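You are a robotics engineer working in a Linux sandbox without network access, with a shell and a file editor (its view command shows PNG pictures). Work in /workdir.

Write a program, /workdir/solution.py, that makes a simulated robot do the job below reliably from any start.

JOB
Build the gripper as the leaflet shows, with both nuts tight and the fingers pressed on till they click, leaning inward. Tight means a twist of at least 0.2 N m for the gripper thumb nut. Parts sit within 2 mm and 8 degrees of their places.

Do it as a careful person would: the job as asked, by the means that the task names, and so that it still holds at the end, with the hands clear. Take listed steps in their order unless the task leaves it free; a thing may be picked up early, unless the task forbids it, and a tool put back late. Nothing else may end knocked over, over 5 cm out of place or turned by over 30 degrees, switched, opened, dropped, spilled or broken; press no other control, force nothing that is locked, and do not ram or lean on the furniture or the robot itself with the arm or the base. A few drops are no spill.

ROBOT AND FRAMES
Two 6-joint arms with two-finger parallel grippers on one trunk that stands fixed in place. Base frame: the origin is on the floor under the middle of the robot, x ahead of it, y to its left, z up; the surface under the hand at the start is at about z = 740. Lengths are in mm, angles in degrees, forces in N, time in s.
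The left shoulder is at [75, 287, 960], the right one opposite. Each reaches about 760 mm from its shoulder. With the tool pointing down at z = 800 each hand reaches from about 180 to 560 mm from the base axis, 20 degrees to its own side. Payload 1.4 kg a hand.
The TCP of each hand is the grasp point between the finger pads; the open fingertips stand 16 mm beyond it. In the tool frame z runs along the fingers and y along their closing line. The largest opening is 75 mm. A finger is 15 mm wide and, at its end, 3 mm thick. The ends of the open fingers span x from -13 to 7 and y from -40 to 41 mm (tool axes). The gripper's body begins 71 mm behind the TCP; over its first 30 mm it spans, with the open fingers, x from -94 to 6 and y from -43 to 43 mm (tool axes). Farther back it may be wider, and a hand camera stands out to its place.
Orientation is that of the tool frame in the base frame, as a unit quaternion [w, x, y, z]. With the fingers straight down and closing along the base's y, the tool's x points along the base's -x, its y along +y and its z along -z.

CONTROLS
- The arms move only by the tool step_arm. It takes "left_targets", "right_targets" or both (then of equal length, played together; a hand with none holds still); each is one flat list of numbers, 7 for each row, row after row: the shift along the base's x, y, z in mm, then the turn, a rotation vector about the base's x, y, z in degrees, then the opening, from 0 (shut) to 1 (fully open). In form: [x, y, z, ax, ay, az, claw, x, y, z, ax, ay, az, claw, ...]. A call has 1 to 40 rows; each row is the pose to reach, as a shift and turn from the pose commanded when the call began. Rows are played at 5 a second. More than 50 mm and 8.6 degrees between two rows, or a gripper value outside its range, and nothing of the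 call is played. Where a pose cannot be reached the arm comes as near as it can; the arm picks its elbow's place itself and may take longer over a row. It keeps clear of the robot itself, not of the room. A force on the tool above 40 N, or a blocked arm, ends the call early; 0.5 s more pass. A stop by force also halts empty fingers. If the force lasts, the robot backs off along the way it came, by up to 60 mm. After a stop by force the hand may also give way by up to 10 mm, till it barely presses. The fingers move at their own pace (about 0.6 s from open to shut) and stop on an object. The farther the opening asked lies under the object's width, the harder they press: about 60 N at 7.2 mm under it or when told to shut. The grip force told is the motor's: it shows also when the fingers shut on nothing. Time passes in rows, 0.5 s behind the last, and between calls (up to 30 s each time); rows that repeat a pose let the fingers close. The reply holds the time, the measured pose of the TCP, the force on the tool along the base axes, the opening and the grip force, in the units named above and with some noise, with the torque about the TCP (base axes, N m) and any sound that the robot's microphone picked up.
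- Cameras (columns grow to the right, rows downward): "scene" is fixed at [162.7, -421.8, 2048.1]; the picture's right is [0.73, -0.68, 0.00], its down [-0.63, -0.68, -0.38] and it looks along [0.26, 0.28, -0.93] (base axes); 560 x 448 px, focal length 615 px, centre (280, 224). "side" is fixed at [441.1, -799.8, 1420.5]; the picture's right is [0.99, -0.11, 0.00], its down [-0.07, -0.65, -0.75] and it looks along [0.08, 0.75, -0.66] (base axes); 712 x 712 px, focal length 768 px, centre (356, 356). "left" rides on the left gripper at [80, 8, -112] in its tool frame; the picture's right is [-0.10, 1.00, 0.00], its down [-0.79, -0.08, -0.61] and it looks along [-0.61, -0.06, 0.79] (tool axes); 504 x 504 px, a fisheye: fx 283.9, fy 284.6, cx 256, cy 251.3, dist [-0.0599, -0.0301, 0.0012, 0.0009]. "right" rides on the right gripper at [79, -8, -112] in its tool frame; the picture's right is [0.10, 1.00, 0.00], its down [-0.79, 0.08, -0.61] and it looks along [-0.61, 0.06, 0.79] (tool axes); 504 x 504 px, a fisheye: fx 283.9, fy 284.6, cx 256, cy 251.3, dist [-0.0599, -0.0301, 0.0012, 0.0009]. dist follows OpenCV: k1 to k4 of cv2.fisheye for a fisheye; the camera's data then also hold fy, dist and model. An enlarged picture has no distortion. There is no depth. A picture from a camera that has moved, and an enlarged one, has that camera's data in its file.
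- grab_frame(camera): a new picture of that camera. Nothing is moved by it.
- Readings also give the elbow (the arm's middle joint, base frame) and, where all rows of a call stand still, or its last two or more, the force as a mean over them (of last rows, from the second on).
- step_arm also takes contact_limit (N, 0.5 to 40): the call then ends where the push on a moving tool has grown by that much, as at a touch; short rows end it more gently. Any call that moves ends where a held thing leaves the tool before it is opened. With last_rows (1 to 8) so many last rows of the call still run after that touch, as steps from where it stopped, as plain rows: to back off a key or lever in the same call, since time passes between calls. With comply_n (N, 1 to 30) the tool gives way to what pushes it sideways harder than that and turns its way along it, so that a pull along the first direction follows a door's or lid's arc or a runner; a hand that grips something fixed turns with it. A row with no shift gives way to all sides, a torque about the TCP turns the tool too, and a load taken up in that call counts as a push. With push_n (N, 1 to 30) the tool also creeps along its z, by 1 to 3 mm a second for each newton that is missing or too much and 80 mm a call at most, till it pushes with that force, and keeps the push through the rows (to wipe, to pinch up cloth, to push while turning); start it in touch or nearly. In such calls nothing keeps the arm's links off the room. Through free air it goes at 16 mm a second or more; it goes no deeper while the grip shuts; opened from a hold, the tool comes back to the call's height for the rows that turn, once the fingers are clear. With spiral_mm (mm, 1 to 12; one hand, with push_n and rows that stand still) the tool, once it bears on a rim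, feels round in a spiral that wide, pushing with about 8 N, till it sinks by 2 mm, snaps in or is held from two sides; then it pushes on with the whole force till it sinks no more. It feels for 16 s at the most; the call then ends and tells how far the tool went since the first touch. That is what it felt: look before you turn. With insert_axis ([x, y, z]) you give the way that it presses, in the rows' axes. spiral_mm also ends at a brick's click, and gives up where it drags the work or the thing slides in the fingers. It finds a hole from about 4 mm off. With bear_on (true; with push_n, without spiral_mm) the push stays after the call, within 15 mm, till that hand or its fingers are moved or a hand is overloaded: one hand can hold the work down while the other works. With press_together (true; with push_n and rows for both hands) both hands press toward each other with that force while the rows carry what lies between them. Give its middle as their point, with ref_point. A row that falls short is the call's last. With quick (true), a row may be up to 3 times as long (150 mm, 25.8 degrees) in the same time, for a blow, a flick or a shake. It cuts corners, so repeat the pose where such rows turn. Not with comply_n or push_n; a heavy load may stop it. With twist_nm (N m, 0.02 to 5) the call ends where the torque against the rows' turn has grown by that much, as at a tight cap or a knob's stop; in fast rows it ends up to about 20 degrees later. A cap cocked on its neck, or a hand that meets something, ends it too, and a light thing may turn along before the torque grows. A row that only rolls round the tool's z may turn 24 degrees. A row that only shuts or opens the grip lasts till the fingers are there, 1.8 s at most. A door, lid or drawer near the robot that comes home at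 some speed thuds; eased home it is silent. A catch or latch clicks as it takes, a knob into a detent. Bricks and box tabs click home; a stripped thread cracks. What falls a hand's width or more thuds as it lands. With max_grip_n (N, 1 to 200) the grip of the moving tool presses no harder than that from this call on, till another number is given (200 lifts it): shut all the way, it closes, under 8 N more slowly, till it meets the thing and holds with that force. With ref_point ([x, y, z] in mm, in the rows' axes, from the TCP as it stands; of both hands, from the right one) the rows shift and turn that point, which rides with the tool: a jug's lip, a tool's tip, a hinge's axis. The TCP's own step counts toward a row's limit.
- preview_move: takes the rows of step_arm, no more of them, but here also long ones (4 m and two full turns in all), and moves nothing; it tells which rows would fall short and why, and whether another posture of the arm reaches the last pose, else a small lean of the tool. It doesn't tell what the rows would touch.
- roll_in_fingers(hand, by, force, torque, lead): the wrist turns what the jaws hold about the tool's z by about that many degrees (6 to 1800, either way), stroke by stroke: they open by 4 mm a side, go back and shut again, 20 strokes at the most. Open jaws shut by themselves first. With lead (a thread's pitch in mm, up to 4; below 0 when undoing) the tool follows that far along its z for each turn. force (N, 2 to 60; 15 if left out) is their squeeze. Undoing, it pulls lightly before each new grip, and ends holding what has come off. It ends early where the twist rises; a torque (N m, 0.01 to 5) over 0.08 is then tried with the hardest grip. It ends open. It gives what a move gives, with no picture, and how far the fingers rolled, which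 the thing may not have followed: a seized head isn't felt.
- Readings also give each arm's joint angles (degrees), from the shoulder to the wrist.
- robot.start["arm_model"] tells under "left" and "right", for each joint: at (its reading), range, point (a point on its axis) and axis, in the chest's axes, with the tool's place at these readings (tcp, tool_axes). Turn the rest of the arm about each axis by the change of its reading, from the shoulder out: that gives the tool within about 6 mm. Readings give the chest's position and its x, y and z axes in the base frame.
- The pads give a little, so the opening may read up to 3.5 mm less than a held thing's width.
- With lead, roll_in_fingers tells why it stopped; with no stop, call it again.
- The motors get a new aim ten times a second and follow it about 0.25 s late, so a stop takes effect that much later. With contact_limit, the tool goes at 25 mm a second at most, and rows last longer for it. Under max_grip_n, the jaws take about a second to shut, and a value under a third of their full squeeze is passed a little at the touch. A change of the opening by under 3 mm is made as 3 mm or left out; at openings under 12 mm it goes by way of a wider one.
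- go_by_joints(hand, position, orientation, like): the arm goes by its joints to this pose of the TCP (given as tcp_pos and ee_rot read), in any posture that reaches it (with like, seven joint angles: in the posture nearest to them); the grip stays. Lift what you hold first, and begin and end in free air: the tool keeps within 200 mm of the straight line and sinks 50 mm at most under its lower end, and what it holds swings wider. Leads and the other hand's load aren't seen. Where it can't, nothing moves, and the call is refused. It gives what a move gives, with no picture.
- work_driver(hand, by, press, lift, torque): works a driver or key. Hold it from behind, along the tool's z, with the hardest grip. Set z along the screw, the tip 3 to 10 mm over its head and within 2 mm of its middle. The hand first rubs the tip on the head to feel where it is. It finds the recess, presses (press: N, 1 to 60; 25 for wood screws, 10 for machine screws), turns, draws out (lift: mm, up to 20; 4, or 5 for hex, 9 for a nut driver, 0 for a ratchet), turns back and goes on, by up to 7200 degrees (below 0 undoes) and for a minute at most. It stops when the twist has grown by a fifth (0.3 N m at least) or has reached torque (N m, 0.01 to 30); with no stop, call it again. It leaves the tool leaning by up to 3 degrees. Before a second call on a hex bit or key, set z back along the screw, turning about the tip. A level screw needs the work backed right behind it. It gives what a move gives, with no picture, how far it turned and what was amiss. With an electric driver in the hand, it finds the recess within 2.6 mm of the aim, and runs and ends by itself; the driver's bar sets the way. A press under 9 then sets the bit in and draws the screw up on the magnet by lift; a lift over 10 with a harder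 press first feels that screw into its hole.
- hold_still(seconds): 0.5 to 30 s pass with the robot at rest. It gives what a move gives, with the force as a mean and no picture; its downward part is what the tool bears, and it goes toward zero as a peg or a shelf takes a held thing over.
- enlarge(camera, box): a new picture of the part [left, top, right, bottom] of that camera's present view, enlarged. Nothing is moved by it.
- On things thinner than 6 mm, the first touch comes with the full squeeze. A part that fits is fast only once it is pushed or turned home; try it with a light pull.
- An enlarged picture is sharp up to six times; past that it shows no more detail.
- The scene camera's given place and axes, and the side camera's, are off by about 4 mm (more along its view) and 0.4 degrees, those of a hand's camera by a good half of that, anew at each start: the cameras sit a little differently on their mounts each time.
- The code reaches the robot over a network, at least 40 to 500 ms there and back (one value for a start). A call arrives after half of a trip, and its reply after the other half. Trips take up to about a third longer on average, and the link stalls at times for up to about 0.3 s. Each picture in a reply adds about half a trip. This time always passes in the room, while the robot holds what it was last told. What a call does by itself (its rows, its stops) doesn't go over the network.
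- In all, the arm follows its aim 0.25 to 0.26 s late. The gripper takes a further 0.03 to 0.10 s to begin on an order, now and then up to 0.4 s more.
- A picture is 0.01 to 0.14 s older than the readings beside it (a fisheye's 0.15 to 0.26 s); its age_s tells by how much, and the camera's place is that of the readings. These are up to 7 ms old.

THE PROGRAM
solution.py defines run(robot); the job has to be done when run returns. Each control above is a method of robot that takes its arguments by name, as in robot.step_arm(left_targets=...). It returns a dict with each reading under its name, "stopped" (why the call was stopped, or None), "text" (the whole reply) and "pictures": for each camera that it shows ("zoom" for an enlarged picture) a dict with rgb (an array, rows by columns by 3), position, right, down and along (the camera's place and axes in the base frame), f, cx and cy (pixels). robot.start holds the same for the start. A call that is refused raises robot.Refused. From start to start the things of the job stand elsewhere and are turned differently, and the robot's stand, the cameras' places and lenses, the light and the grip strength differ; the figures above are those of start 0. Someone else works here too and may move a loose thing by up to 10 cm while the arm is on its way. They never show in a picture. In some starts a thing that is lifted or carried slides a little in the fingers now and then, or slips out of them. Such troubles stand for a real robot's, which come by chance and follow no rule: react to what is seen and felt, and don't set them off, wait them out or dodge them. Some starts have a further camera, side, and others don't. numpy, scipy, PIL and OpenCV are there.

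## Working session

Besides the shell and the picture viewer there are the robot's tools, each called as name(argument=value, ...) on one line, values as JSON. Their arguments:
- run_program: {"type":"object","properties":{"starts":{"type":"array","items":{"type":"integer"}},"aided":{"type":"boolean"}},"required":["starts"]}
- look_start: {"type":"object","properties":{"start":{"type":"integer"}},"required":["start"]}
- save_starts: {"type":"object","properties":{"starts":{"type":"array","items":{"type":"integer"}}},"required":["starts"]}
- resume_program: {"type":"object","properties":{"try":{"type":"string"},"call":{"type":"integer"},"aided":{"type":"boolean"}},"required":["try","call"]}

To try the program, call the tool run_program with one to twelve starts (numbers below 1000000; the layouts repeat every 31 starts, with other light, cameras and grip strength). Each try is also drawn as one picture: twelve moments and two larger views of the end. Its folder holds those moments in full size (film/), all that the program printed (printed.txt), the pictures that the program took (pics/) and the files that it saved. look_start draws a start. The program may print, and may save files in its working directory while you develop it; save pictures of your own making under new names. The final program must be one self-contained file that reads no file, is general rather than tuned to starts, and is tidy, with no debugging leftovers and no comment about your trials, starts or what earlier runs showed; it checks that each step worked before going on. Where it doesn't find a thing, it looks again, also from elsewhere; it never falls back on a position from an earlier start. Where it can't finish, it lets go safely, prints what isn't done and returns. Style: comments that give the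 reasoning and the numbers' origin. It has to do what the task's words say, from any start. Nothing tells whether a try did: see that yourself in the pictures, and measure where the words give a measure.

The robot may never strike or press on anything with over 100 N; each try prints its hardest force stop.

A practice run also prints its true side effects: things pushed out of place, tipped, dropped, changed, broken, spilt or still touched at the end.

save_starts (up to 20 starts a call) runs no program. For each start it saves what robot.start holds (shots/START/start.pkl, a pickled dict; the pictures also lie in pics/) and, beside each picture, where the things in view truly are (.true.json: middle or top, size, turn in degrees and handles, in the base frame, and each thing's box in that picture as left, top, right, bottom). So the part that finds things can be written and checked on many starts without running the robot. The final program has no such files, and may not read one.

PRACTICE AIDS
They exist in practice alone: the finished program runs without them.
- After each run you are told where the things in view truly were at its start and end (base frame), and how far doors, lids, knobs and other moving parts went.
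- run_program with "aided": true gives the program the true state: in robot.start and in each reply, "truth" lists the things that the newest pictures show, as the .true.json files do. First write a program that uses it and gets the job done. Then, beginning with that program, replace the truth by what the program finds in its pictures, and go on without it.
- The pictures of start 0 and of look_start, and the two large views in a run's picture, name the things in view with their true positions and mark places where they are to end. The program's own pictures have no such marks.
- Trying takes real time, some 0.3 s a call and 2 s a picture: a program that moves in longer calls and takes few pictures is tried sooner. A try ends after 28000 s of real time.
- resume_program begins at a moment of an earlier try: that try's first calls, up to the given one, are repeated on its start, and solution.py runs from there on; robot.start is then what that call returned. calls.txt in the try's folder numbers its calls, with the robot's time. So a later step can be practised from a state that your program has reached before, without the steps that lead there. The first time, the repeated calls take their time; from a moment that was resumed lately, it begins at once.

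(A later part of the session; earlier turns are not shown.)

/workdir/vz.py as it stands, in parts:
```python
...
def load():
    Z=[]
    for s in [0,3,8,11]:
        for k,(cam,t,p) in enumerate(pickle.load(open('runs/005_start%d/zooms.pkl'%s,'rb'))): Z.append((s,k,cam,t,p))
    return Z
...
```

```bash
cd /workdir && cat src/c_view.py src/d_parts.py src/e_kin.py
```

```text
from b_shape import *
# ---------------------------------------------------------------------------------------------
# Pictures, and the fit of shapes to the edges in them
# ---------------------------------------------------------------------------------------------
class Picture:
    """A picture with its lens. Points are given to it in the camera's frame (right, down, along)."""

    def __init__(self, data):
        self.rgb = np.asarray(data["rgb"])
        self.size = np.array(self.rgb.shape[1::-1])
        axes = np.c_[data["right"], data["down"], data["along"]]
        self.told = pose(data["position"], Rotation.from_matrix(axes).as_matrix())
        self.focal = np.array([data["f"], data.get("fy", data["f"])], float)
        # The given centre counts from the picture's corner, pixel numbers from a pixel's middle.
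        self.centre = np.array([data["cx"], data["cy"]], float) - 0.5
        self.dist = data.get("dist")
        self.is_fisheye = data.get("model") == "fisheye"
        self._tones, self._maps = None, {}

    def project(self, points):
        flat = points[..., :2] / np.maximum(points[..., 2:], 1e-3)
        if self.is_fisheye:
            radius = np.maximum(np.linalg.norm(flat, axis=-1, keepdims=True), 1e-9)
            angle = np.arctan(radius)
            flat = flat / radius * angle * np.polyval([*self.dist[::-1], 1], angle ** 2)
        return flat * self.focal + self.centre

    def shows(self, pixels, margin=3):
        inside = np.all((pixels >= margin) & (pixels <= self.size - 1 - margin), -1)
        if self.is_fisheye:      # its picture is round
            inside &= np.linalg.norm((pixels - self.centre) / self.focal, axis=-1) < 0.9
        return inside

    def rays(self, pixels):
        """For a picture without distortion."""
        flat = (np.asarray(pixels, float) - self.centre) / self.focal
        return np.concatenate([flat, np.ones_like(flat[..., :1])], -1)

    @property
    def tones(self):
        """Brightness and two colour differences. The offset of 25 keeps the grain of dark parts
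        down where a slope is taken as a share of the brightness."""
        if self._tones is None:
            r, g, b = cv2.split(self.rgb.astype(np.float32))
            tones = cv2.merge([(r + g + b) / 3 + 25, 0.8 * (r - g), 0.8 * (b - g)])
            self._tones = cv2.GaussianBlur(tones, (0, 0), 0.7)
        return self._tones

    def edge_maps(self, shrink):
        """For eight directions, how sure an edge across it is (0 to 1), in the shrunk picture."""
        if shrink not in self._maps:
            small = cv2.resize(self.tones, None, fx=1 / shrink, fy=1 / shrink,
                               interpolation=cv2.INTER_AREA)
            gx, gy = (cv2.Sobel(small, cv2.CV_32F, *d, scale=1 / 8) for d in ((1, 0), (0, 1)))
            xx, xy, yy = ((a * b).sum(2) / small[..., 0] ** 2
                          for a, b in ((gx, gx), (gx, gy), (gy, gy)))
            maps = []
            for angle in np.arange(8) * np.pi / 8:
                c, s = np.float32(np.cos(angle)), np.float32(np.sin(angle))
                across = np.sqrt(np.maximum(c * c * xx + 2 * c * s * xy + s * s * yy, 0))
                along = np.sqrt(np.maximum(s * s * xx - 2 * c * s * xy + c * c * yy, 0))
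                step = np.maximum(across - 1.5 * along, 0)
                sure = step ** 2 / (step ** 2 + 0.02 ** 2)
                # Less what is usual round there: a patch full of edges matches nothing in special.
                maps.append(cv2.GaussianBlur(sure, (0, 0), 0.7) - 0.7 * cv2.blur(sure, (11, 11)))
            self._maps[shrink] = np.array(maps)
        return self._maps[shrink]

    def find_edges(self, pixels, normals, reach):
        """The peaks of the colour's slope along each normal, within reach pixels:
        their offsets and strengths (0 to 1), both of shape (points, candidates)."""
        steps = np.arange(-reach - 2, reach + 3, dtype=np.float32)
        tangents = normals[:, ::-1] * [1, -1]
        profile = 0
        for aside in (-1.5, 0, 1.5):
            at = (pixels + aside * tangents)[:, None] + steps[:, None] * normals[:, None]
            profile = profile + cv2.remap(self.tones, at.astype(np.float32), None, cv2.INTER_LINEAR,
                                          borderMode=cv2.BORDER_REPLICATE) / 3
        slope = np.linalg.norm(profile[:, 2:] - profile[:, :-2], axis=2) / 2
        before, here, after = slope[:, :-2], slope[:, 1:-1], slope[:, 2:]
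        is_peak = (here > before) & (here >= after)
        offsets = steps[2:-2] + 0.5 * (before - after) / np.minimum(before - 2 * here + after, -1e-6)
        here = here / profile[:, 2:-2, 0]
        strengths = here ** 2 / (here ** 2 + 0.015 ** 2) * (0.6 + 0.4 * here / (here + 0.08))
        return np.where(is_peak, offsets, 0), strengths * is_peak


class Edges:
    """The edges of some shapes that a picture should show.

    parts and screens are lists of (shape, pose) in one frame, which lies at where in the
    camera's frame. Screens only hide; they are grown by margin, as their places are less sure."""

    def __init__(self, picture, where, parts, screens=(), margin=1.0, most=500):
        eye = inv(where)[:3, 3]
        found = []
        for number, (shape, place) in enumerate(parts):
            points, keen, faces = shape.edge_points(apply(inv(place), eye))
            found.append(np.c_[apply(place, points), shape.tangents @ place[:3, :3].T,
                               apply(place, keen), np.full(len(points), number),
                               np.arange(len(points))][faces])
        found = np.vstack(found)
        ahead = apply(where, found[:, :3])
        found = found[picture.shows(picture.project(ahead)) & (ahead[:, 2] > 20)
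                      & (unit(ahead)[:, 2] > 0.35)]
        found = found[np.linspace(0, len(found) - 1, min(len(found), 2 * most)).astype(int)]
        self.in_frame = len(found)
        for group, grow in ((parts, -0.3), (screens, margin)):
            for shape, place in group:
                back = inv(place)
                found = found[~shape.hides(apply(back, eye), apply(back, found[:, 6:9]), grow)]
        # An edge seen nearly end on gives no direction.
        found = found[np.abs(np.sum(unit(found[:, :3] - eye) * found[:, 3:6], 1)) < 0.97]
        self.picture, self.points, self.tangents = picture, found[:, :3], found[:, 3:6]
        self.part, self.index = found[:, 9], found[:, 10]

    def __len__(self):
        return len(self.points)

    def project(self, where):
        """Their pixels and their normals in the picture."""
        pixels = self.picture.project(apply(where, self.points))
        along = self.picture.project(apply(where, self.points + 0.1 * self.tangents)) - pixels
        return pixels, unit(along[:, ::-1] * [1, -1])

    def rates(self, where, normals, about):
        """Pixels along the normals for each mm and degree that the shapes move in their frame."""
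        pixels = self.picture.project(apply(where, self.points))
        per_mm = np.stack([np.sum((self.picture.project(apply(where, self.points + 0.01 * axis))
                                   - pixels) * normals, 1) / 0.01 for axis in (X, Y, Z)], 1)
        return np.c_[per_mm, np.radians(np.cross(self.points - about, per_mm))]

    def match(self, where, spread):
        """For each edge, the offset in pixels to the picture's edge that is likely the same,
        when they are some spread pixels apart, and how much to trust it (0 to 1)."""
        pixels, normals = self.project(where)
        offsets, strengths = self.picture.find_edges(pixels, normals, int(np.ceil(2.5 * spread)))
        odds = strengths * np.exp(-0.5 * (offsets / spread) ** 2)
        total = odds.sum(1)
        offset = (odds * offsets).sum(1) / np.maximum(total, 1e-9)
        return offset, total / (total + 0.15), odds.max(1), normals

    def shift_scores(self, where, shrink, reach):
        """How well the edges match at each shift of up to reach pixels of the shrunk picture."""
        pixels, normals = self.project(where)
        maps = np.pad(self.picture.edge_maps(shrink), ((0, 0), (reach, reach), (reach, reach)))
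        cells = np.round((pixels + 0.5) / shrink - 0.5).astype(int)
        cells = np.clip(cells, 0, np.array(maps.shape[:0:-1]) - 2 * reach - 1)
        channels = np.round(np.arctan2(normals[:, 1], normals[:, 0]) / (np.pi / 8)).astype(int) % 8
        windows = np.lib.stride_tricks.sliding_window_view(maps, (2 * reach + 1,) * 2, (1, 2))
        return windows[channels, cells[:, 1], cells[:, 0]].mean(0)


class Fit:
    """A pose found in pictures. quality (0 to 1) is the share of its edges that were found."""

    def __init__(self, where, offset, information, quality, count):
        self.where, self.offset, self.information = where, offset, information
        self.quality, self.count = quality, count


def displaced(by, about):
    """The motion that turns by by[3:] about a point and then shifts by by[:3]."""
    return shifted(turned(np.eye(4), by[3:], about), by[:3])


def refine(pictures, where, parts, screens, doubt, about, offset=np.zeros(6), spreads=(4, 3, 2, 1.3)):
    """Pulls the parts onto the pictures' edges. The pictures are of one camera at one place.

    doubt is the 6 x 6 covariance of the parts' displacement from where, about that point."""
    prior = np.linalg.inv(doubt)
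    information, quality = np.zeros((6, 6)), np.zeros(1)
    for number, spread in enumerate(spreads):
        if number in (0, len(spreads) - 1):
            now = where @ displaced(offset, about)
            seen = [e for e in (Edges(p, now, parts, screens) for p in pictures) if len(e) >= 6]
        for _ in range(2 if seen else 0):
            now = where @ displaced(offset, about)
            information, pull, quality = np.zeros((6, 6)), np.zeros(6), []
            for edges in seen:
                miss, trust, sure, normals = edges.match(now, spread)
                rates = edges.rates(now, normals, about)
                # Neighbours on an edge share their errors, so many points count as some 60.
                trust = trust * min(1.0, 60 / len(edges)) / (0.4 * spread) ** 2
                information += rates.T @ (rates * trust[:, None])
                pull += rates.T @ (miss * trust)
                quality.append(sure)
            offset = offset + 1.2 * np.linalg.solve(information + prior, pull - prior @ offset)
            quality = np.concatenate(quality)
    return Fit(where @ displaced(offset, about), offset, information, float(quality.mean()),
               len(quality))


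def locate(pictures, where, parts, screens, doubt, about, tries=3):
    """Like refine, but first searches all that the doubt allows, in the first picture."""
    picture = pictures[0]
    edges = Edges(picture, where, parts, screens, most=150)
    if len(edges) < 6:
        return Fit(where, np.zeros(6), np.zeros((6, 6)), 0.0, 0)
    # What each of six independent one-sigma displacements does in the picture: a shift of the
    # whole, which is searched at once, and a rest, whose largest two ways are tried step by step.
    root = np.linalg.cholesky(doubt)
    flow = np.stack([edges.rates(where, np.tile(axis, (len(edges), 1)), about) @ root
                     for axis in np.eye(2)], 1)
    shift = flow.mean(0)
    unshift = shift.T @ np.linalg.inv(shift @ shift.T + 0.25 * np.eye(2))
    rest = (flow @ (np.eye(6) - unshift @ shift)).reshape(-1, 6) / np.sqrt(len(edges))
    _, sizes, ways = np.linalg.svd(rest, full_matrices=False)
    pixels, _ = edges.project(where)
    span = 3 * np.linalg.norm(shift, axis=1).max()
    shrink = int(np.clip(round(max(span / 30, np.ptp(pixels, axis=0).max() / 110)), 1, 5))
    reach = int(np.clip(span / shrink + 2, 3, 45))
    cells = np.stack(np.meshgrid(*[np.arange(-reach, reach + 1)] * 2), -1) * shrink
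    counts = [int(min(limit, 2.6 * size / (1.3 * shrink))) for size, limit in zip(sizes, (6, 2))]
    peaks = []
    for a in np.arange(-counts[0], counts[0] + 1) * 2.6 / (counts[0] + 0.5):
        for b in np.arange(-counts[1], counts[1] + 1) * 2.6 / (counts[1] + 0.5):
            base = (np.eye(6) - unshift @ shift) @ (a * ways[0] + b * ways[1])
            sigmas = base + cells @ unshift.T
            scores = edges.shift_scores(where @ displaced(root @ base, about), shrink, reach)
            scores = (scores - 0.004 * np.sum(sigmas ** 2, -1)).astype(np.float32)
            is_peak = scores >= cv2.dilate(scores, np.ones((5, 5)))
            for k in np.argsort(-scores[is_peak])[:2]:
                peaks.append((scores[is_peak][k], sigmas[is_peak][k]))
    peaks.sort(key=lambda peak: -peak[0])
    starts = []
    for score, sigmas in peaks:
        apart = [np.sqrt(np.mean((flow @ (sigmas - other)) ** 2)) for other in starts]
        if len(starts) < tries and score > 0.7 * peaks[0][0] and min(apart, default=99) > 2.5 * shrink:
            starts.append(sigmas)
    spreads = (2 * shrink + 2, 1.5 * shrink + 1.5, shrink + 1, 2, 1.3)
    fits = [refine(pictures, where, parts, screens, doubt, about, root @ sigmas, spreads)
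            for sigmas in starts or [np.zeros(6)]]
    return max(fits, key=lambda fit: fit.quality - 0.003 * fit.offset @ np.linalg.solve(doubt, fit.offset))


def doubts(*sigmas):
    return np.diag(np.square(np.array(sigmas, float)))


from c_view import *
# ---------------------------------------------------------------------------------------------
# The kit. Sizes in mm, measured by fitting these shapes to enlarged pictures of the parts.
# Each frame has z up as the part is built in, with its origin in the part's underside.
# ---------------------------------------------------------------------------------------------
STUD_X = 66.0
TOOTH_PITCH = np.pi * 1.5      # module 1.5: the pinion has 16 teeth and is 27 mm across


def plate(height, holes):
    """The guide frame and the cover share the body's outline and its two stud holes."""
    for_studs = [cylinder(x, 0, 8.8, 0, height) for x in (-STUD_X, STUD_X)]
    return Shape([box(-76, 76, -29, 29, 0, height, 4, 0.3)], holes + for_studs, pitch=3)


def slider():
    """Its origin lies under the post; the rack runs toward -x."""
    teeth = [Prism([[x - 1.7, 13.87], [x - 0.5, 10.5], [x + 0.5, 10.5], [x + 1.7, 13.87]], 0, 10)
             for x in -9.55 - TOOTH_PITCH * np.arange(9)]
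    return Shape([box(-7, 7, -8, 13.87, 0, 10), box(-51, 7, 13.87, 22, 0, 10),
                  box(-6.6, 6.6, -7, 7, 10, 17.8, 0.8, 0.8),
                  box(-5.4, 5.4, -6, 6, 17.8, 30.8, 1, 1)] + teeth, pitch=1.5)


def pinion():
    tooth = [[9.6, -1.55], [13.4, -0.52], [13.4, 0.52], [9.6, 1.55]]
    teeth = [Prism(tooth, 0, 10, frame=level(0, 0, 0, 22.5 * k)) for k in range(16)]
    return Shape([cylinder(0, 0, 20.25, 0, 10)] + teeth, [cylinder(0, 0, 6.3, 0, 10)], pitch=2.5)


def finger():
    """Its origin lies under the socket; it leans toward -x."""
    on_edge = pose(turn=np.c_[X, Z, -Y])
    bend = [[-9, 20], [9, 20], [-2, 36], [-14, 36], [-14, 30]]
    return Shape([box(-9, 9, -10, 10, 0, 20, 0.4, 0.3), Prism(bend, -10, 10, 0, 0.3, on_edge),
                  box(-11, -5, -7, 7, 36, 57, 1, 1)],
                 seams=[box(-9, 9, -10, 10, 14.1, 14.11)], pitch=1.5)


SHAPES = {
    "body": Shape([box(-76, 76, -29, 29, 8, 40, 4, 0.3), cylinder(0, 0, 83.8, 0.3, 7.3, 0.8)]
                  + [cylinder(x, 0, 7.85, 40, 88.3, 1.6) for x in (-STUD_X, STUD_X)],
                  [box(-30.4, 10.4, -10.4, 10.4, 16, 40)], pitch=3),
    "servo": Shape([box(-20, 20, -10, 10, 0, 35.7, 1, 1), cylinder(10, 0, 5.8, 35.7, 52, 1.5)],
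                   seams=[box(-20.1, 20.1, -10.1, 10.1, 12.3, 24.2, 1)]),
    "spacer": Shape([cylinder(0, 0, 16, 0, 12, 0.5)], [cylinder(0, 0, 8.8, 0, 12)]),
    "frame": plate(16.5, [box(-41, 41, -22.4, 22.4, 6, 16.5), cylinder(0, 0, 9, 0, 6)]),
    "pinion": pinion(),
    "slider": slider(),
    "cover": plate(5.8, [box(x, x + 29.6, -7.5, 7.5, 0, 5.8) for x in (-41.6, 12)]),
    "nut": Shape([cylinder(0, 0, 25.3, 4, 14), cylinder(0, 0, 14, 0, 4)],
                 [cylinder(0, 0, 9.6, 9, 14)]),
    "finger": finger(),
    "tip": Shape([box(-6.5, 6.5, -10.4, 10.4, 0, 26.2, 1.5, 1.2)], pitch=1.5),
    "tray": Shape([box(-120, 120, -125, 125, 0, 12, 10, 1)],
                  [box(-117, 117, -122, 122, 4, 12, 8)], pitch=6),
}


from d_parts import *
# ---------------------------------------------------------------------------------------------
# The arm's kinematics, from robot.start["arm_model"]
# ---------------------------------------------------------------------------------------------
JOINTS = [0, 1, 3, 4, 5, 6]      # the third of the seven listed joints is fixed


class Chain:
    def __init__(self, start, hand):
        model = start["arm_model"][hand]
        chest = np.array(start["chest position"], float)
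        self.at = np.array(model["at"], float)[JOINTS]
        self.limits = np.array(model["range"], float)[JOINTS]
        self.points = np.array(model["point"], float)[JOINTS] + chest
        self.axes = unit(np.array(model["axis"], float)[JOINTS])
        turn = Rotation.from_matrix(np.array(model["tool_axes"]).T).as_matrix()
        self.tool = pose(model["tcp"] + chest, turn)
        self.shoulder = np.r_[self.points[0, :2], self.points[1, 2]]

    def links(self, q):
        """The tool's pose, and a point on each joint's axis and that axis."""
        turn, shift = np.eye(3), np.zeros(3)
        points, axes = np.empty((6, 3)), np.empty((6, 3))
        for j in range(6):
            points[j], axes[j] = turn @ self.points[j] + shift, turn @ self.axes[j]
            turn = turn @ rot(self.axes[j] * (q[j] - self.at[j]))
            shift = points[j] - turn @ self.points[j]
        return pose(shift, turn) @ self.tool, points, axes

    def forward(self, q):
        return self.links(q)[0]

    def jacobian(self, q):
        """The tool's pose, and its mm and degrees for each degree of a joint."""
        tool, points, axes = self.links(q)
        return tool, np.vstack([np.radians(np.cross(axes, tool[:3, 3] - points)).T, axes.T])

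    def inverse(self, goal, q):
        """The joint angles near q that reach the goal, or None."""
        q = np.array(q, float)
        weights = np.array([1, 1, 1, 4, 4, 4.0])
        for _ in range(25):
            tool, rates = self.jacobian(q)
            miss, rates = gap(tool, goal) * weights, rates * weights[:, None]
            if norm(miss) < 0.02:
                return q
            step = np.linalg.solve(rates.T @ rates + 0.002 * np.eye(6), rates.T @ miss)
            q += step * min(1.0, 25 / np.abs(step).max())
        return None
```

```bash
cd /workdir && cat devarm.py solution.py an2.py an3.py mont.py dimfit.py
```

```text
import sys; sys.path.insert(0,'/workdir/src')
from e_kin import *
def quat_pose(r,h):
    w,x,y,z=r[h+'_ee_rot']; return pose(r[h+'_tcp_pos'],Rotation.from_quat([x,y,z,w]).as_matrix())
def joints(ch,r,h):
    q0=np.array(r[h+'_joint angles'])[JOINTS]; T=quat_pose(r,h)
    tool,J=ch.jacobian(q0); w=1/np.array([.08,.08,.08,.04,.04,.04])
    A=np.vstack([J*w[:,None],np.eye(6)/0.04]); b=np.r_[gap(tool,T)*w,np.zeros(6)]
    return q0+np.linalg.lstsq(A,b,rcond=None)[0]
DOWN=np.c_[-X,Y,-Z]
def tool(p,yaw=0,tilt=0): return pose(p,rot(Z*yaw)@rot(-Y*tilt)@DOWN)
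class DArm:
    def __init__(s,robot,h,log):
        s.robot,s.h,s.log=robot,h,log; s.ch=Chain(robot.start,h); s.r=robot.start
        s.q=joints(s.ch,s.r,h); s.qc=s.q.copy(); s.cmd=s.ch.forward(s.q); s.claw=1
    def rows(s,Ts,tag='',claw=None,**k):
        if claw is not None: s.claw=claw
        for i in range(0,len(Ts),40):
            part=Ts[i:i+40]
            rows=[float(v) for T in part for v in np.r_[gap(s.cmd,T),s.claw]]
            s.r=s.robot.step_arm(**{s.h+'_targets':rows},**k)
            s.cmd=part[-1]; s.q=joints(s.ch,s.r,s.h); s.qc=s.ch.inverse(s.cmd,s.q)
        s.log.append(dict(h=s.h,tag=tag,q=s.q,qc=s.qc,r={k:v for k,v in s.r.items() if k not in('pictures','truth')}))
        return s.r
    def qrows(s,Q,tag='',**k): return s.rows([s.ch.forward(q) for q in Q],tag,**k)
    def line(s,T,v=35,w=7):
        g=gap(s.cmd,T); n=max(1,int(np.ceil(max(norm(g[:3])/v,norm(g[3:])/w))))
        return [moved(s.cmd,g*(i+1)/n) for i in range(n)]
    def go(s,T,tag='',v=35,**k): return s.rows(s.line(T,v),tag,**k)
    @property
    def T(s): return s.ch.forward(s.q)
import sys; sys.path.insert(0,'/workdir')
from devarm import *
import pickle
CAM={'left':[80,8,-112],'right':[79,-8,-112]}
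def run(robot):
    log=[]; rng=np.random.default_rng(0); pics=[]
    try: main(robot,log,rng,pics)
    finally: pickle.dump((log,pics,{k:v for k,v in robot.start.items()}),open('log.pkl','wb'))
def main(robot,log,rng,pics):
    L=DArm(robot,'left',log); R=DArm(robot,'right',log)
    L.go(tool([260,430,980])); R.go(tool([260,-430,980]))
    A=R
    A.go(tool([380,0,900],30)); q0=A.qc.copy()
    amp=np.array([.1,.1,.1,.2,.2,.2]); q=q0.copy()
    for sgn,n in((1,14),(-1,22),(1,14)):
        for i in range(n):
            q=q+sgn*amp; A.qrows([q],'ramp')
    sg=np.array([1,1,-1,1,1,1])
    for n in (1,3,8):
        for sgn in (1,-1,1,-1):
            A.qrows([q0+sg*sgn*3*(i+1)/2 for i in range(2)],'away')
            A.qrows([q0+sg*sgn*3*(1-(i+1)/n) for i in range(n)],'back%d'%n)
            A.qrows([q0],'wait')
    for a0,n,hold in ((1.0,12,1),(1.0,24,1),(.7,12,2),(1.4,24,1)):
        for k in range(4):
            qq=q0+rng.normal(0,.3,6)
            A.qrows([qq+sg*amp*10*a0*(1-i/n)*(-1)**i*(-1)**k for i in range(n) for _ in range(hold)]+[qq],'dither%g_%d_%d'%(a0,n,hold))
    b=[t for t in robot.start['truth'] if t['name']=='gripper body'][0]['centre']
    for A,s in ((R,-1),(L,1)):
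        n=0
        while n<22:
            yaw=-s*35+rng.uniform(-85,85); tilt=rng.choice([0,0,15,30,45])
            T=tool([0,0,0],yaw,tilt); c=T[:3,:3]@[80,0,-112]; d=T[:3,:3]@unit(np.array([-.35,0,.93]))
            z=rng.uniform(865,930); t=(z+c[2]-790)/-d[2]
            p=np.array([b[0],b[1],790])-t*d-c+np.r_[rng.normal(0,25,2),0]
            if t>330: continue
            T=tool(p,yaw,tilt); q=A.ch.inverse(T,A.q)
            if q is None or np.any(q<A.ch.limits[:,0]+5) or np.any(q>A.ch.limits[:,1]-5) or q[2]<30 or p[0]<230: continue
            if abs(q[5]-A.q[5])>130: continue
            n+=1
            Q0=A.qc.copy(); m=int(np.ceil(np.abs(gap(A.cmd,T)/[25,25,25,4,4,4]).max()))+1
            mid=moved(A.cmd,gap(A.cmd,T)/2); 
            A.go(T,'pose',v=25)
            for rep in range(2 if n%3==0 else 1):
                if rep:
                    dq=rng.choice([-1,1],6)*2.0; qc=A.qc.copy()
                    A.qrows([qc+dq/2,qc+dq,qc+dq,qc+dq/2,qc],'wiggle')
                r=robot.hold_still(seconds=0.5); A.r=r; A.q=joints(A.ch,r,A.h)
                p1=robot.grab_frame(camera=A.h)['pictures'][A.h]
                pics.append(dict(h=A.h,q=A.q,qc=A.qc,r={k:v for k,v in r.items() if k not in('pictures','truth')},pic=p1,rep=rep))
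        A.go(shifted(A.cmd,[0,0,30])); A.go(tool([260,s*430,980]))
from devarm import *
from dimfit import draw
import pickle,time
from mont import montage
np.set_printoptions(precision=2,suppress=True,linewidth=170)
NAMES={'gripper body':'body','guide frame':'frame','slotted cover':'cover','servo motor':'servo','gripper thumb nut':'nut','rubber fingertip':'tip','brass spacer':'spacer'}
JAW=Shape([Solid([[x,y,16] for x in(-11,4) for y in(0,3)]+[[x,y,-62] for x in(-70,7) for y in(0,26)])],pitch=3)
PALM=Shape([box(-94,8,-62,62,-250,-62)],pitch=50)
MIR=np.diag([1,-1,1,1.])
JAW2=Shape([Solid(JAW.solids[0].corners*[1,-1,1])],pitch=3)
for s in (11,38):
    log,pics,st=pickle.load(open('runs/007_start%d/log.pkl'%s,'rb'))
    parts=[]
    for t in st['truth']:
        if t['name'] in NAMES: parts.append((SHAPES[NAMES[t['name']]],level(*t['centre'][:2],t['foot_top_z'][0],t['yaw'])))
        if 'tray' in t['name']:
            y=t['centre'][1]+(490 if 'finger' in t['name'] else 0)
            parts+= [(SHAPES['tray'],level(550,y,740,-90)),(SHAPES['tray'],level(550,y-490,740,-90))]
    ims=[]; out=[]
    for k,p in enumerate(pics):
        pic=Picture(p['pic']); ch=Chain(st,p['h']); T=ch.forward(p['q'])
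        scr=[(JAW,T@pose([0,37.5,0])),(JAW2,T@pose([0,-37.5,0])),(PALM,T)]
        t0=time.time(); ab=apply(T,[-44,0,-100])
        where=inv(pic.told)
        # the screens ride with the camera: good enough to leave them where they are read
        f=locate([pic],where,parts,scr,doubts(6,6,6,3,3,3),ab)
        scr2=[(a,inv(f.where)@where@b) for a,b in scr]
        f=refine([pic],f.where,parts,scr2,doubts(6,6,6,3,3,3),ab,spreads=(2,1.5,1,1))
        C=inv(f.where); Tt=C@where@T
        out.append(dict(h=p['h'],q=p['q'],qc=p['qc'],C=C,told=pic.told,Q=f.quality,rep=p['rep'],T=T,info=f.information,ab=ab))
        if 0: print(s,p['h'][0],p['rep'],'%.2f'%f.quality,f.count,'%.1fs'%(time.time()-t0),gap(T,Tt),np.round(p['q']).astype(int))
        if k%10==0 and s==11: ims.append(draw(pic,Edges(pic,f.where,parts,scr2),f.where,1,False))
    print('Q',min(o['Q'] for o in out)) #,np.array([o['Q'] for o in out]))
    pickle.dump((out,{k:v for k,v in st.items() if k!='pictures'}),open('cal%d.pkl'%s,'wb'))
    if s==11: montage(ims,3,'pics/m.png')
from devarm import *
import pickle
from scipy.optimize import least_squares
np.set_printoptions(precision=2,suppress=True,linewidth=170)
def grav(ch,q):
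    T,P,A=ch.links(q)
    m=[(0.5*(P[1]+P[2]),1.47,1),(0.5*(P[2]+P[3]),1.0,2),(P[4],0.47,3),(P[5],0.4,4),(apply(T,[-44,0,-90]),0.8,5)]
    return np.array([sum(np.cross((c-P[j])/1000,[0,0,-9.81*w])@A[j] for c,w,k in m if k>=j) for j in range(6)])
for s in (11,38):
    out,st=pickle.load(open('cal%d.pkl'%s,'rb'))
    for h in ('right','left'):
        O=[o for o in out if o['h']==h and o['Q']>0.52]; ch=Chain(st,h)
        M=inv(Chain(st,h).tool)@Picture(pickle.load(open('runs/007_start%d/log.pkl'%s,'rb'))[2]['pictures'][h]).told
        G=np.array([grav(ch,o['q']) for o in O]); D=np.array([np.clip((o['qc']-o['q'])/.15,-1,1) for o in O])
        for mode in ('off','off+g','off+g+bl','off+g+bl+sc'):
            def dq(x,i): return x[:6]+('g' in mode)*x[12:18]*G[i]+('bl' in mode)*x[18:24]*D[i]+('sc' in mode)*x[24:30]*(O[i]['q']-[35,30,80,50,90,0])/60
            def res(x,pr=True):
                r=np.array([gap(ch.forward(o['q']+dq(x,i)),o['C']@inv(M@displaced(x[6:12],np.zeros(3)))) for i,o in enumerate(O)])
                return np.r_[(r*[1,1,1,4,4,4]).ravel(),x[:6]/5,x[6:9]/3,x[9:12]/.3,x[12:]/1] if pr else r
            x=least_squares(res,np.zeros(30),loss='soft_l1').x
            print(s,h,mode,'rms',res(x,False).std(0),'| off',x[:6],'mount',x[6:12],'g',x[12:18],'bl',x[18:24],'sc',x[24:30]) if mode=='off+g+bl+sc' else print(s,h,mode,'rms',res(x,False).std(0))
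            if mode=='off+g+bl' and s==11 and h=='right':
                for i,o in enumerate(O[:14]):
                    Tt=o['C']@inv(M@displaced(x[6:12],np.zeros(3))); print('   ',o['rep'],ch.inverse(Tt,o['q'])-o['q'],'q',np.round(o['q']),'G',G[i][1:],'D',np.round(D[i]))
import cv2, numpy as np, sys
def montage(files, cols, out, scale=1.0, labels=None):
    ims=[cv2.imread(f) if isinstance(f,str) else f for f in files]
    h=max(i.shape[0] for i in ims); w=max(i.shape[1] for i in ims)
    rows=(len(ims)+cols-1)//cols
    M=np.zeros((rows*h,cols*w,3),np.uint8)
    for k,i in enumerate(ims):
        r,c=divmod(k,cols); M[r*h:r*h+i.shape[0],c*w:c*w+i.shape[1]]=i
        if labels: cv2.putText(M,str(labels[k]),(c*w+4,r*h+18),0,0.6,(255,0,255),2)
    if scale!=1: M=cv2.resize(M,None,fx=scale,fy=scale,interpolation=cv2.INTER_AREA)
    cv2.imwrite(out,M)
if __name__=='__main__':
    montage(sys.argv[4:],int(sys.argv[1]),sys.argv[3],float(sys.argv[2]),[f.split('/')[-1] for f in sys.argv[4:]])
import sys; sys.path.insert(0,'src')
from c_view import *
import pickle
from mont import montage
np.set_printoptions(precision=2,suppress=True,linewidth=150)
def draw(pic,E,where,sc=1.0,crop=True,im=None):
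    if im is None: im=cv2.resize(pic.rgb[:,:,::-1],None,fx=sc,fy=sc,interpolation=cv2.INTER_CUBIC)
    px,n=E.project(where); off,w,best,_=E.match(where,1.2)
    px=(px+0.5)*sc-0.5
    for p,nn,b in zip(px,n,best):
        t=np.array([nn[1],-nn[0]])*1.5
        cv2.line(im,tuple(((p-t)*16).astype(int)),tuple(((p+t)*16).astype(int)),(0,255,0) if b>0.25 else (255,0,255),1,cv2.LINE_AA,4)
    if crop and len(px):
        a=np.maximum(px.min(0)-15,0).astype(int); b=(px.max(0)+15).astype(int)
        im=im[a[1]:b[1],a[0]:b[0]]
    return im
def coarse(pic,where,shape,reach_mm=24):
    E=Edges(pic,where,[(shape,np.eye(4))])
    c=apply(where,shape.middle); s=pic.focal[0]/c[2]; shrink=max(1,int(round(s*0.7))); reach=int(reach_mm*s/shrink)
    S=E.shift_scores(where,shrink,reach); iy,ix=np.unravel_index(S.argmax(),S.shape)
    return shifted(where,np.array([ix-reach,iy-reach,0])*shrink/s)
def dimfit(make,p0,views,free,spreads=(6,4,3,2,2,1.5,1.2,1.2,1,1,1),sig=(10,10,3,.3,.3,1),dsig=3.0):
    """views: list of [pic, where]"""
    p=dict(p0); sh=make(p)
    for v in views: v[1]=coarse(v[0],v[1],sh)
    w0=[v[1].copy() for v in views]; acc=np.zeros((len(views),6))
    for it,sp in enumerate(spreads):
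        sh=make(p); nv=len(views); n=6*nv+len(free)
        shs=[]
        for k in free:
            q=dict(p); q[k]+=1e-3; s2=make(q)
            if len(s2.points)!=len(sh.points):
                q[k]-=2e-3; s2=make(q); shs.append((s2,-1e-3))
            else: shs.append((s2,1e-3))
        H=np.zeros((n,n)); g=np.zeros(n); qual=[]
        for i,(pic,where) in enumerate(views):
            E=Edges(pic,where,[(sh,np.eye(4))],most=2000)
            off,w,best,nor=E.match(where,sp); J=np.zeros((len(E),n)); J[:,6*i:6*i+6]=E.rates(where,nor,sh.middle)
            px,_=E.project(where); eye=inv(where)[:3,3]; idx=E.index.astype(int)
            for k,(s2,d) in enumerate(shs):
                if len(s2.points)!=len(sh.points): continue
                J[:,6*nv+k]=np.sum((pic.project(apply(where,s2.edge_points(eye)[0][idx]))-px)*nor,1)/d
            H+=J.T@(J*w[:,None])/sp**2; g+=J.T@(off*w)/sp**2; qual.append(best.mean())
            P=1/np.array(sig,float)**2; H[6*i:6*i+6,6*i:6*i+6]+=np.diag(P); g[6*i:6*i+6]-=P*acc[i]
        for k,nm in enumerate(free): H[6*nv+k,6*nv+k]+=1/dsig**2; g[6*nv+k]-=(p[nm]-p0[nm])/dsig**2
        d=np.linalg.solve(H,g)*1.3
        for i,v in enumerate(views):
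            e=d[6*i:6*i+6]; acc[i]+=e; v[1]=v[1]@shifted(turned(np.eye(4),e[3:],sh.middle),e[:3])
        for k,nm in enumerate(free): p[nm]+=d[6*nv+k]
    sd=np.sqrt(np.diag(np.linalg.inv(H)))[6*nv:]
    print(' '.join('%s=%.2f(%.2f)'%(k,p[k],s) for k,s in zip(free,sd)),'q',np.array(qual))
    return p,make(p)
def views_of(name,make_pose,cams=('side','scene'),skip=()):
    from vz import load
    V=[]
    for s,k,cam,t,pd in load():
        if t['name']==name and cam in cams and (s,k) not in skip:
            pic=Picture(pd); V.append([pic,inv(pic.told)@make_pose(t)])
    return V
def show(V,sh,out,sc,cols=4,size=None):
    ims=[draw(v[0],Edges(v[0],v[1],[(sh,np.eye(4))],most=2000),v[1],sc) for v in V]
    montage(ims,cols,out)
def upright(t): return level(t['centre'][0],t['centre'][1],t['foot_top_z'][0],t['yaw'])
```

View /workdir/pics/leaflet.png

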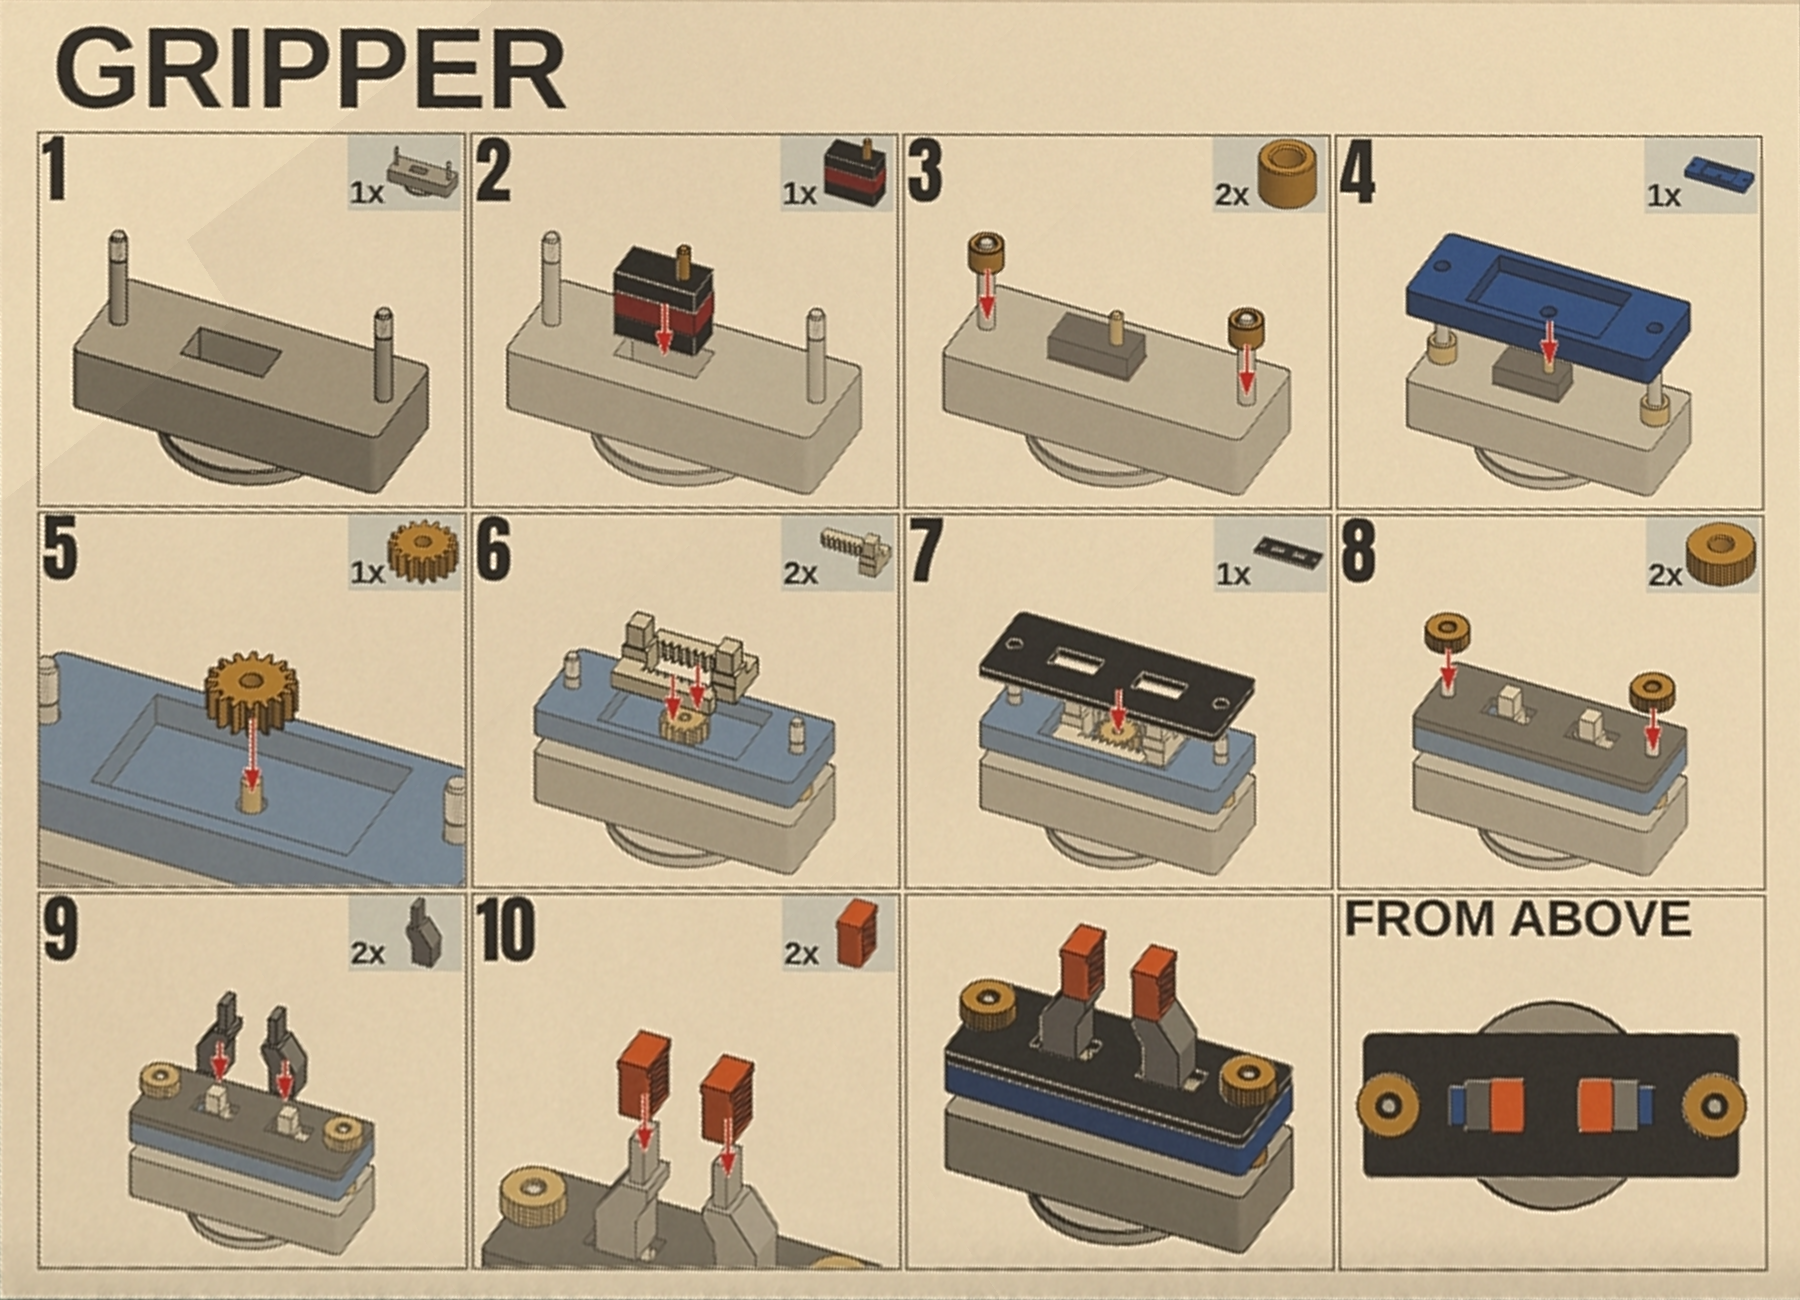

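View /workdir/start0/pics/000_side.png

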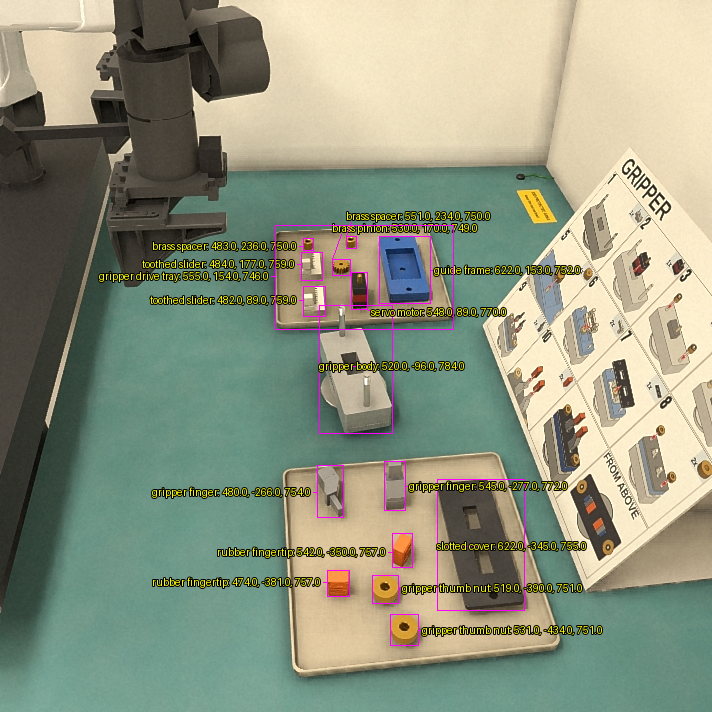

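```bash
cd /workdir && cat start0/pics/000_scene.json; ls shots/0 shots/0/pics; cat shots/0/pics/*scene.true.json; python -c "
import pickle
s=pickle.load(open('shots/0/start.pkl','rb'))
print(s.keys()); print(s['arm_model']); print(s['text'] if 'text' in s else '')
"
```

```text
{"position": [162.7, -421.8, 2048.1], "right": [0.7294, -0.6841, 0.0], "down": [-0.6333, -0.6753, -0.378], "along": [0.2586, 0.2757, -0.9258], "f": 615.4, "cx": 280.0, "cy": 224.0, "age_s": 0.107}shots/0:
pics
start.pkl

shots/0/pics:
000_left.json
000_left.png
000_left.true.json
000_right.json
000_right.png
000_right.true.json
000_scene.json
000_scene.png
000_scene.true.json
000_side.json
000_side.png
000_side.true.json
{"time_s": 0.0, "things": [{"name": "gripper body", "centre": [520.0, -96.0, 784.0], "size": [152.0, 84.0, 88.0], "yaw": -83.0, "tilt": 0, "foot_top_z": [740.0, 828.0], "box": [274, 210, 333, 273]}, {"name": "servo motor", "centre": [548.0, 89.0, 770.0], "size": [40.0, 20.0, 52.0], "yaw": -91.0, "tilt": 0, "foot_top_z": [744.0, 796.0], "box": [243, 168, 260, 188]}, {"name": "guide frame", "centre": [622.0, 153.0, 752.0], "size": [152.0, 58.0, 17.0], "yaw": -91.0, "tilt": 0, "foot_top_z": [744.0, 761.0], "box": [228, 116, 287, 174]}, {"name": "brass pinion", "centre": [530.0, 170.0, 749.0], "size": [27.0, 27.0, 10.0], "yaw": 75.0, "tilt": 0, "foot_top_z": [744.0, 754.0], "box": [218, 158, 229, 170]}, {"name": "slotted cover", "centre": [622.0, -345.0, 755.0], "size": [152.0, 58.0, 6.0], "yaw": -90.0, "tilt": 0, "foot_top_z": [752.0, 758.0], "box": [377, 258, 446, 324]}, {"name": "brass spacer", "centre": [551.0, 234.0, 750.0], "size": [16.0, 16.0, 12.0], "yaw": -91.0, "tilt": 0, "foot_top_z": [744.0, 756.0], "box": [209, 137, 216, 145]}, {"name": "toothed slider", "centre": [484.0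, 177.0, 759.0], "size": [58.0, 30.0, 31.0], "yaw": -91.0, "tilt": 0, "foot_top_z": [744.0, 775.0], "box": [201, 161, 220, 187]}, {"name": "rubber fingertip", "centre": [474.0, -381.0, 757.0], "size": [13.0, 21.0, 26.0], "yaw": -96.0, "tilt": 0, "foot_top_z": [744.0, 770.0], "box": [370, 343, 383, 356]}, {"name": "brass spacer", "centre": [483.0, 236.0, 750.0], "size": [16.0, 16.0, 12.0], "yaw": -91.0, "tilt": 0, "foot_top_z": [744.0, 756.0], "box": [187, 153, 194, 162]}, {"name": "toothed slider", "centre": [482.0, 89.0, 759.0], "size": [58.0, 30.0, 31.0], "yaw": -91.0, "tilt": 0, "foot_top_z": [744.0, 775.0], "box": [225, 186, 242, 201]}, {"name": "rubber fingertip", "centre": [542.0, -350.0, 757.0], "size": [13.0, 21.0, 26.0], "yaw": 145.0, "tilt": 0, "foot_top_z": [744.0, 770.0], "box": [383, 310, 393, 323]}, {"name": "gripper thumb nut", "centre": [519.0, -390.0, 751.0], "size": [26.0, 26.0, 14.0], "yaw": 5.0, "tilt": 0, "foot_top_z": [744.0, 758.0], "box": [388, 332, 401, 345]}, {"name": "gripper finger", "centre": [545.0, -277.0, 772.0], "size": [23.0, 20.0, 57.0], "yaw": -90.0, "tilt": 0, "foot_top_z": [744.0, 801.0], "box": [359, 281, 372, 300]}, {"name": "gripper thumb nut", "centre": [531.0, -434.0, 751.0], "size": [26.0, 26.0, 14.0], "yaw": 12.0, "tilt": 0, "foot_top_z": [744.0, 758.0], "box": [407, 343, 420, 356]}, {"name": "gripper finger", "centre": [480.0, -266.0, 754.0], "size": [23.0, 20.0, 57.0], "yaw": 22.0, "tilt": 90, "foot_top_z": [744.0, 764.0], "box": [326, 297, 351, 318]}, {"name": "gripper drive tray", "centre": [555.0, 154.0, 746.0], "size": [240.0, 250.0, 12.0], "yaw": -91.0, "tilt": 0, "foot_top_z": [740.0, 752.0], "box": [168, 101, 307, 219]}]}dict_keys(['stopped', 'text', 'time_s', 'left_tcp_pos', 'left_ee_rot', 'left_wrist_force', 'left_wrist_torque',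 'left_width', 'left_gripper_force', 'left_joint angles', 'left_elbow', 'right_tcp_pos', 'right_ee_rot', 'right_wrist_force', 'right_wrist_torque', 'right_width', 'right_gripper_force', 'right_joint angles', 'right_elbow', 'chest position', 'chest axes', 'pictures', 'arm_model'])
{'left': {'at': [39.98, 8.95, 0.0, 86.51, 84.14, 89.54, 39.77], 'range': [[-148.0, 173.0], [-88.0, 118.0], [0.0, 0.0], [2.0, 175.0], [-88.0, 88.0], [2.0, 178.0], [-118.0, 118.0]], 'point': [[60.0, 300.0, -40.9], [75.3, 287.1, 0.0], [75.3, 287.1, 0.0], [106.8, 260.7, 260.8], [298.0, 100.4, 297.2], [328.7, 74.7, 223.4], [298.5, 99.7, 187.9]], 'axis': [[0.0, 0.0, -1.0], [0.6425, 0.7663, 0.0], [0.0, 0.0, 0.0], [0.6425, 0.7663, 0.0], [0.6425, 0.7663, 0.0], [0.7662, -0.6425, 0.0069], [-0.0001, 0.0107, 0.9999]], 'slides': [False, False, False, False, False, False, False], 'tcp': [254.5, 98.4, 56.9], 'tool_axes': [[-1.0, 0.0036, -0.0002], [0.0036, 0.9999, -0.0107], [0.0001, -0.0107, -0.9999]]}, 'right': {'at': [27.83, 10.35, 0.0, 86.71, 82.48, 89.44, 27.68], 'range': [[-148.0, 173.0], [-88.0, 118.0], [0.0, 0.0], [2.0, 175.0], [-88.0, 88.0], [2.0, 178.0], [-118.0, 118.0]], 'point': [[60.0, -300.0, -40.9], [77.7, -290.6, 0.0], [77.7, -290.6, 0.0], [119.6, -268.5, 259.7], [341.2, -151.5, 289.1], [376.6, -132.8, 215.5], [341.8, -150.8, 179.8]], 'axis': [[0.0, 0.0, 1.0], [-0.4669, 0.8843, 0.0], [0.0, 0.0, 0.0], [-0.4669, 0.8843, 0.0], [-0.4669, 0.8843, 0.0], [-0.8843, -0.4669, -0.0081], [0.0026, 0.0124, -0.9999]], 'slides': [False, False, False, False, False, False, False], 'tcp': [298.1, -149.3, 48.7], 'tool_axes': [[-1.0, -0.0027, -0.0027], [-0.0027, 0.9999, 0.0124], [0.0026, 0.0124, -0.9999]]}}
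time_s: 0.0
left_tcp_pos: [254.3, 98.6, 1016.7]
left_ee_rot: [0.0, 0.002, 1.0, -0.005]
left_wrist_force: [0.1, 0.3, 0.3]
left_wrist_torque: [-0.04, -0.01, 0.01]
left_width: 75.0
left_gripper_force: 0.1
left_joint angles: [40.0, 9.0, 0.0, 86.5, 84.1, 89.5, 39.8]
left_elbow: [107.0, 261.1, 1220.8]
right_tcp_pos: [298.1, -149.1, 1008.4]
right_ee_rot: [0.002, -0.002, 1.0, 0.006]
right_wrist_force: [0.0, -0.1, -0.9]
right_wrist_torque: [0.02, -0.02, -0.02]
right_width: 75.0
right_gripper_force: 0.1
right_joint angles: [27.8, 10.3, 0.0, 86.7, 82.5, 89.4, 27.7]
right_elbow: [120.1, -268.2, 1220.2]
chest position: [0.1, -0.1, 959.9]
chest axes: [[1.0, 0.0004, 0.0], [-0.0004, 1.0, 0.0], [0.0, 0.0, 1.0]]
```

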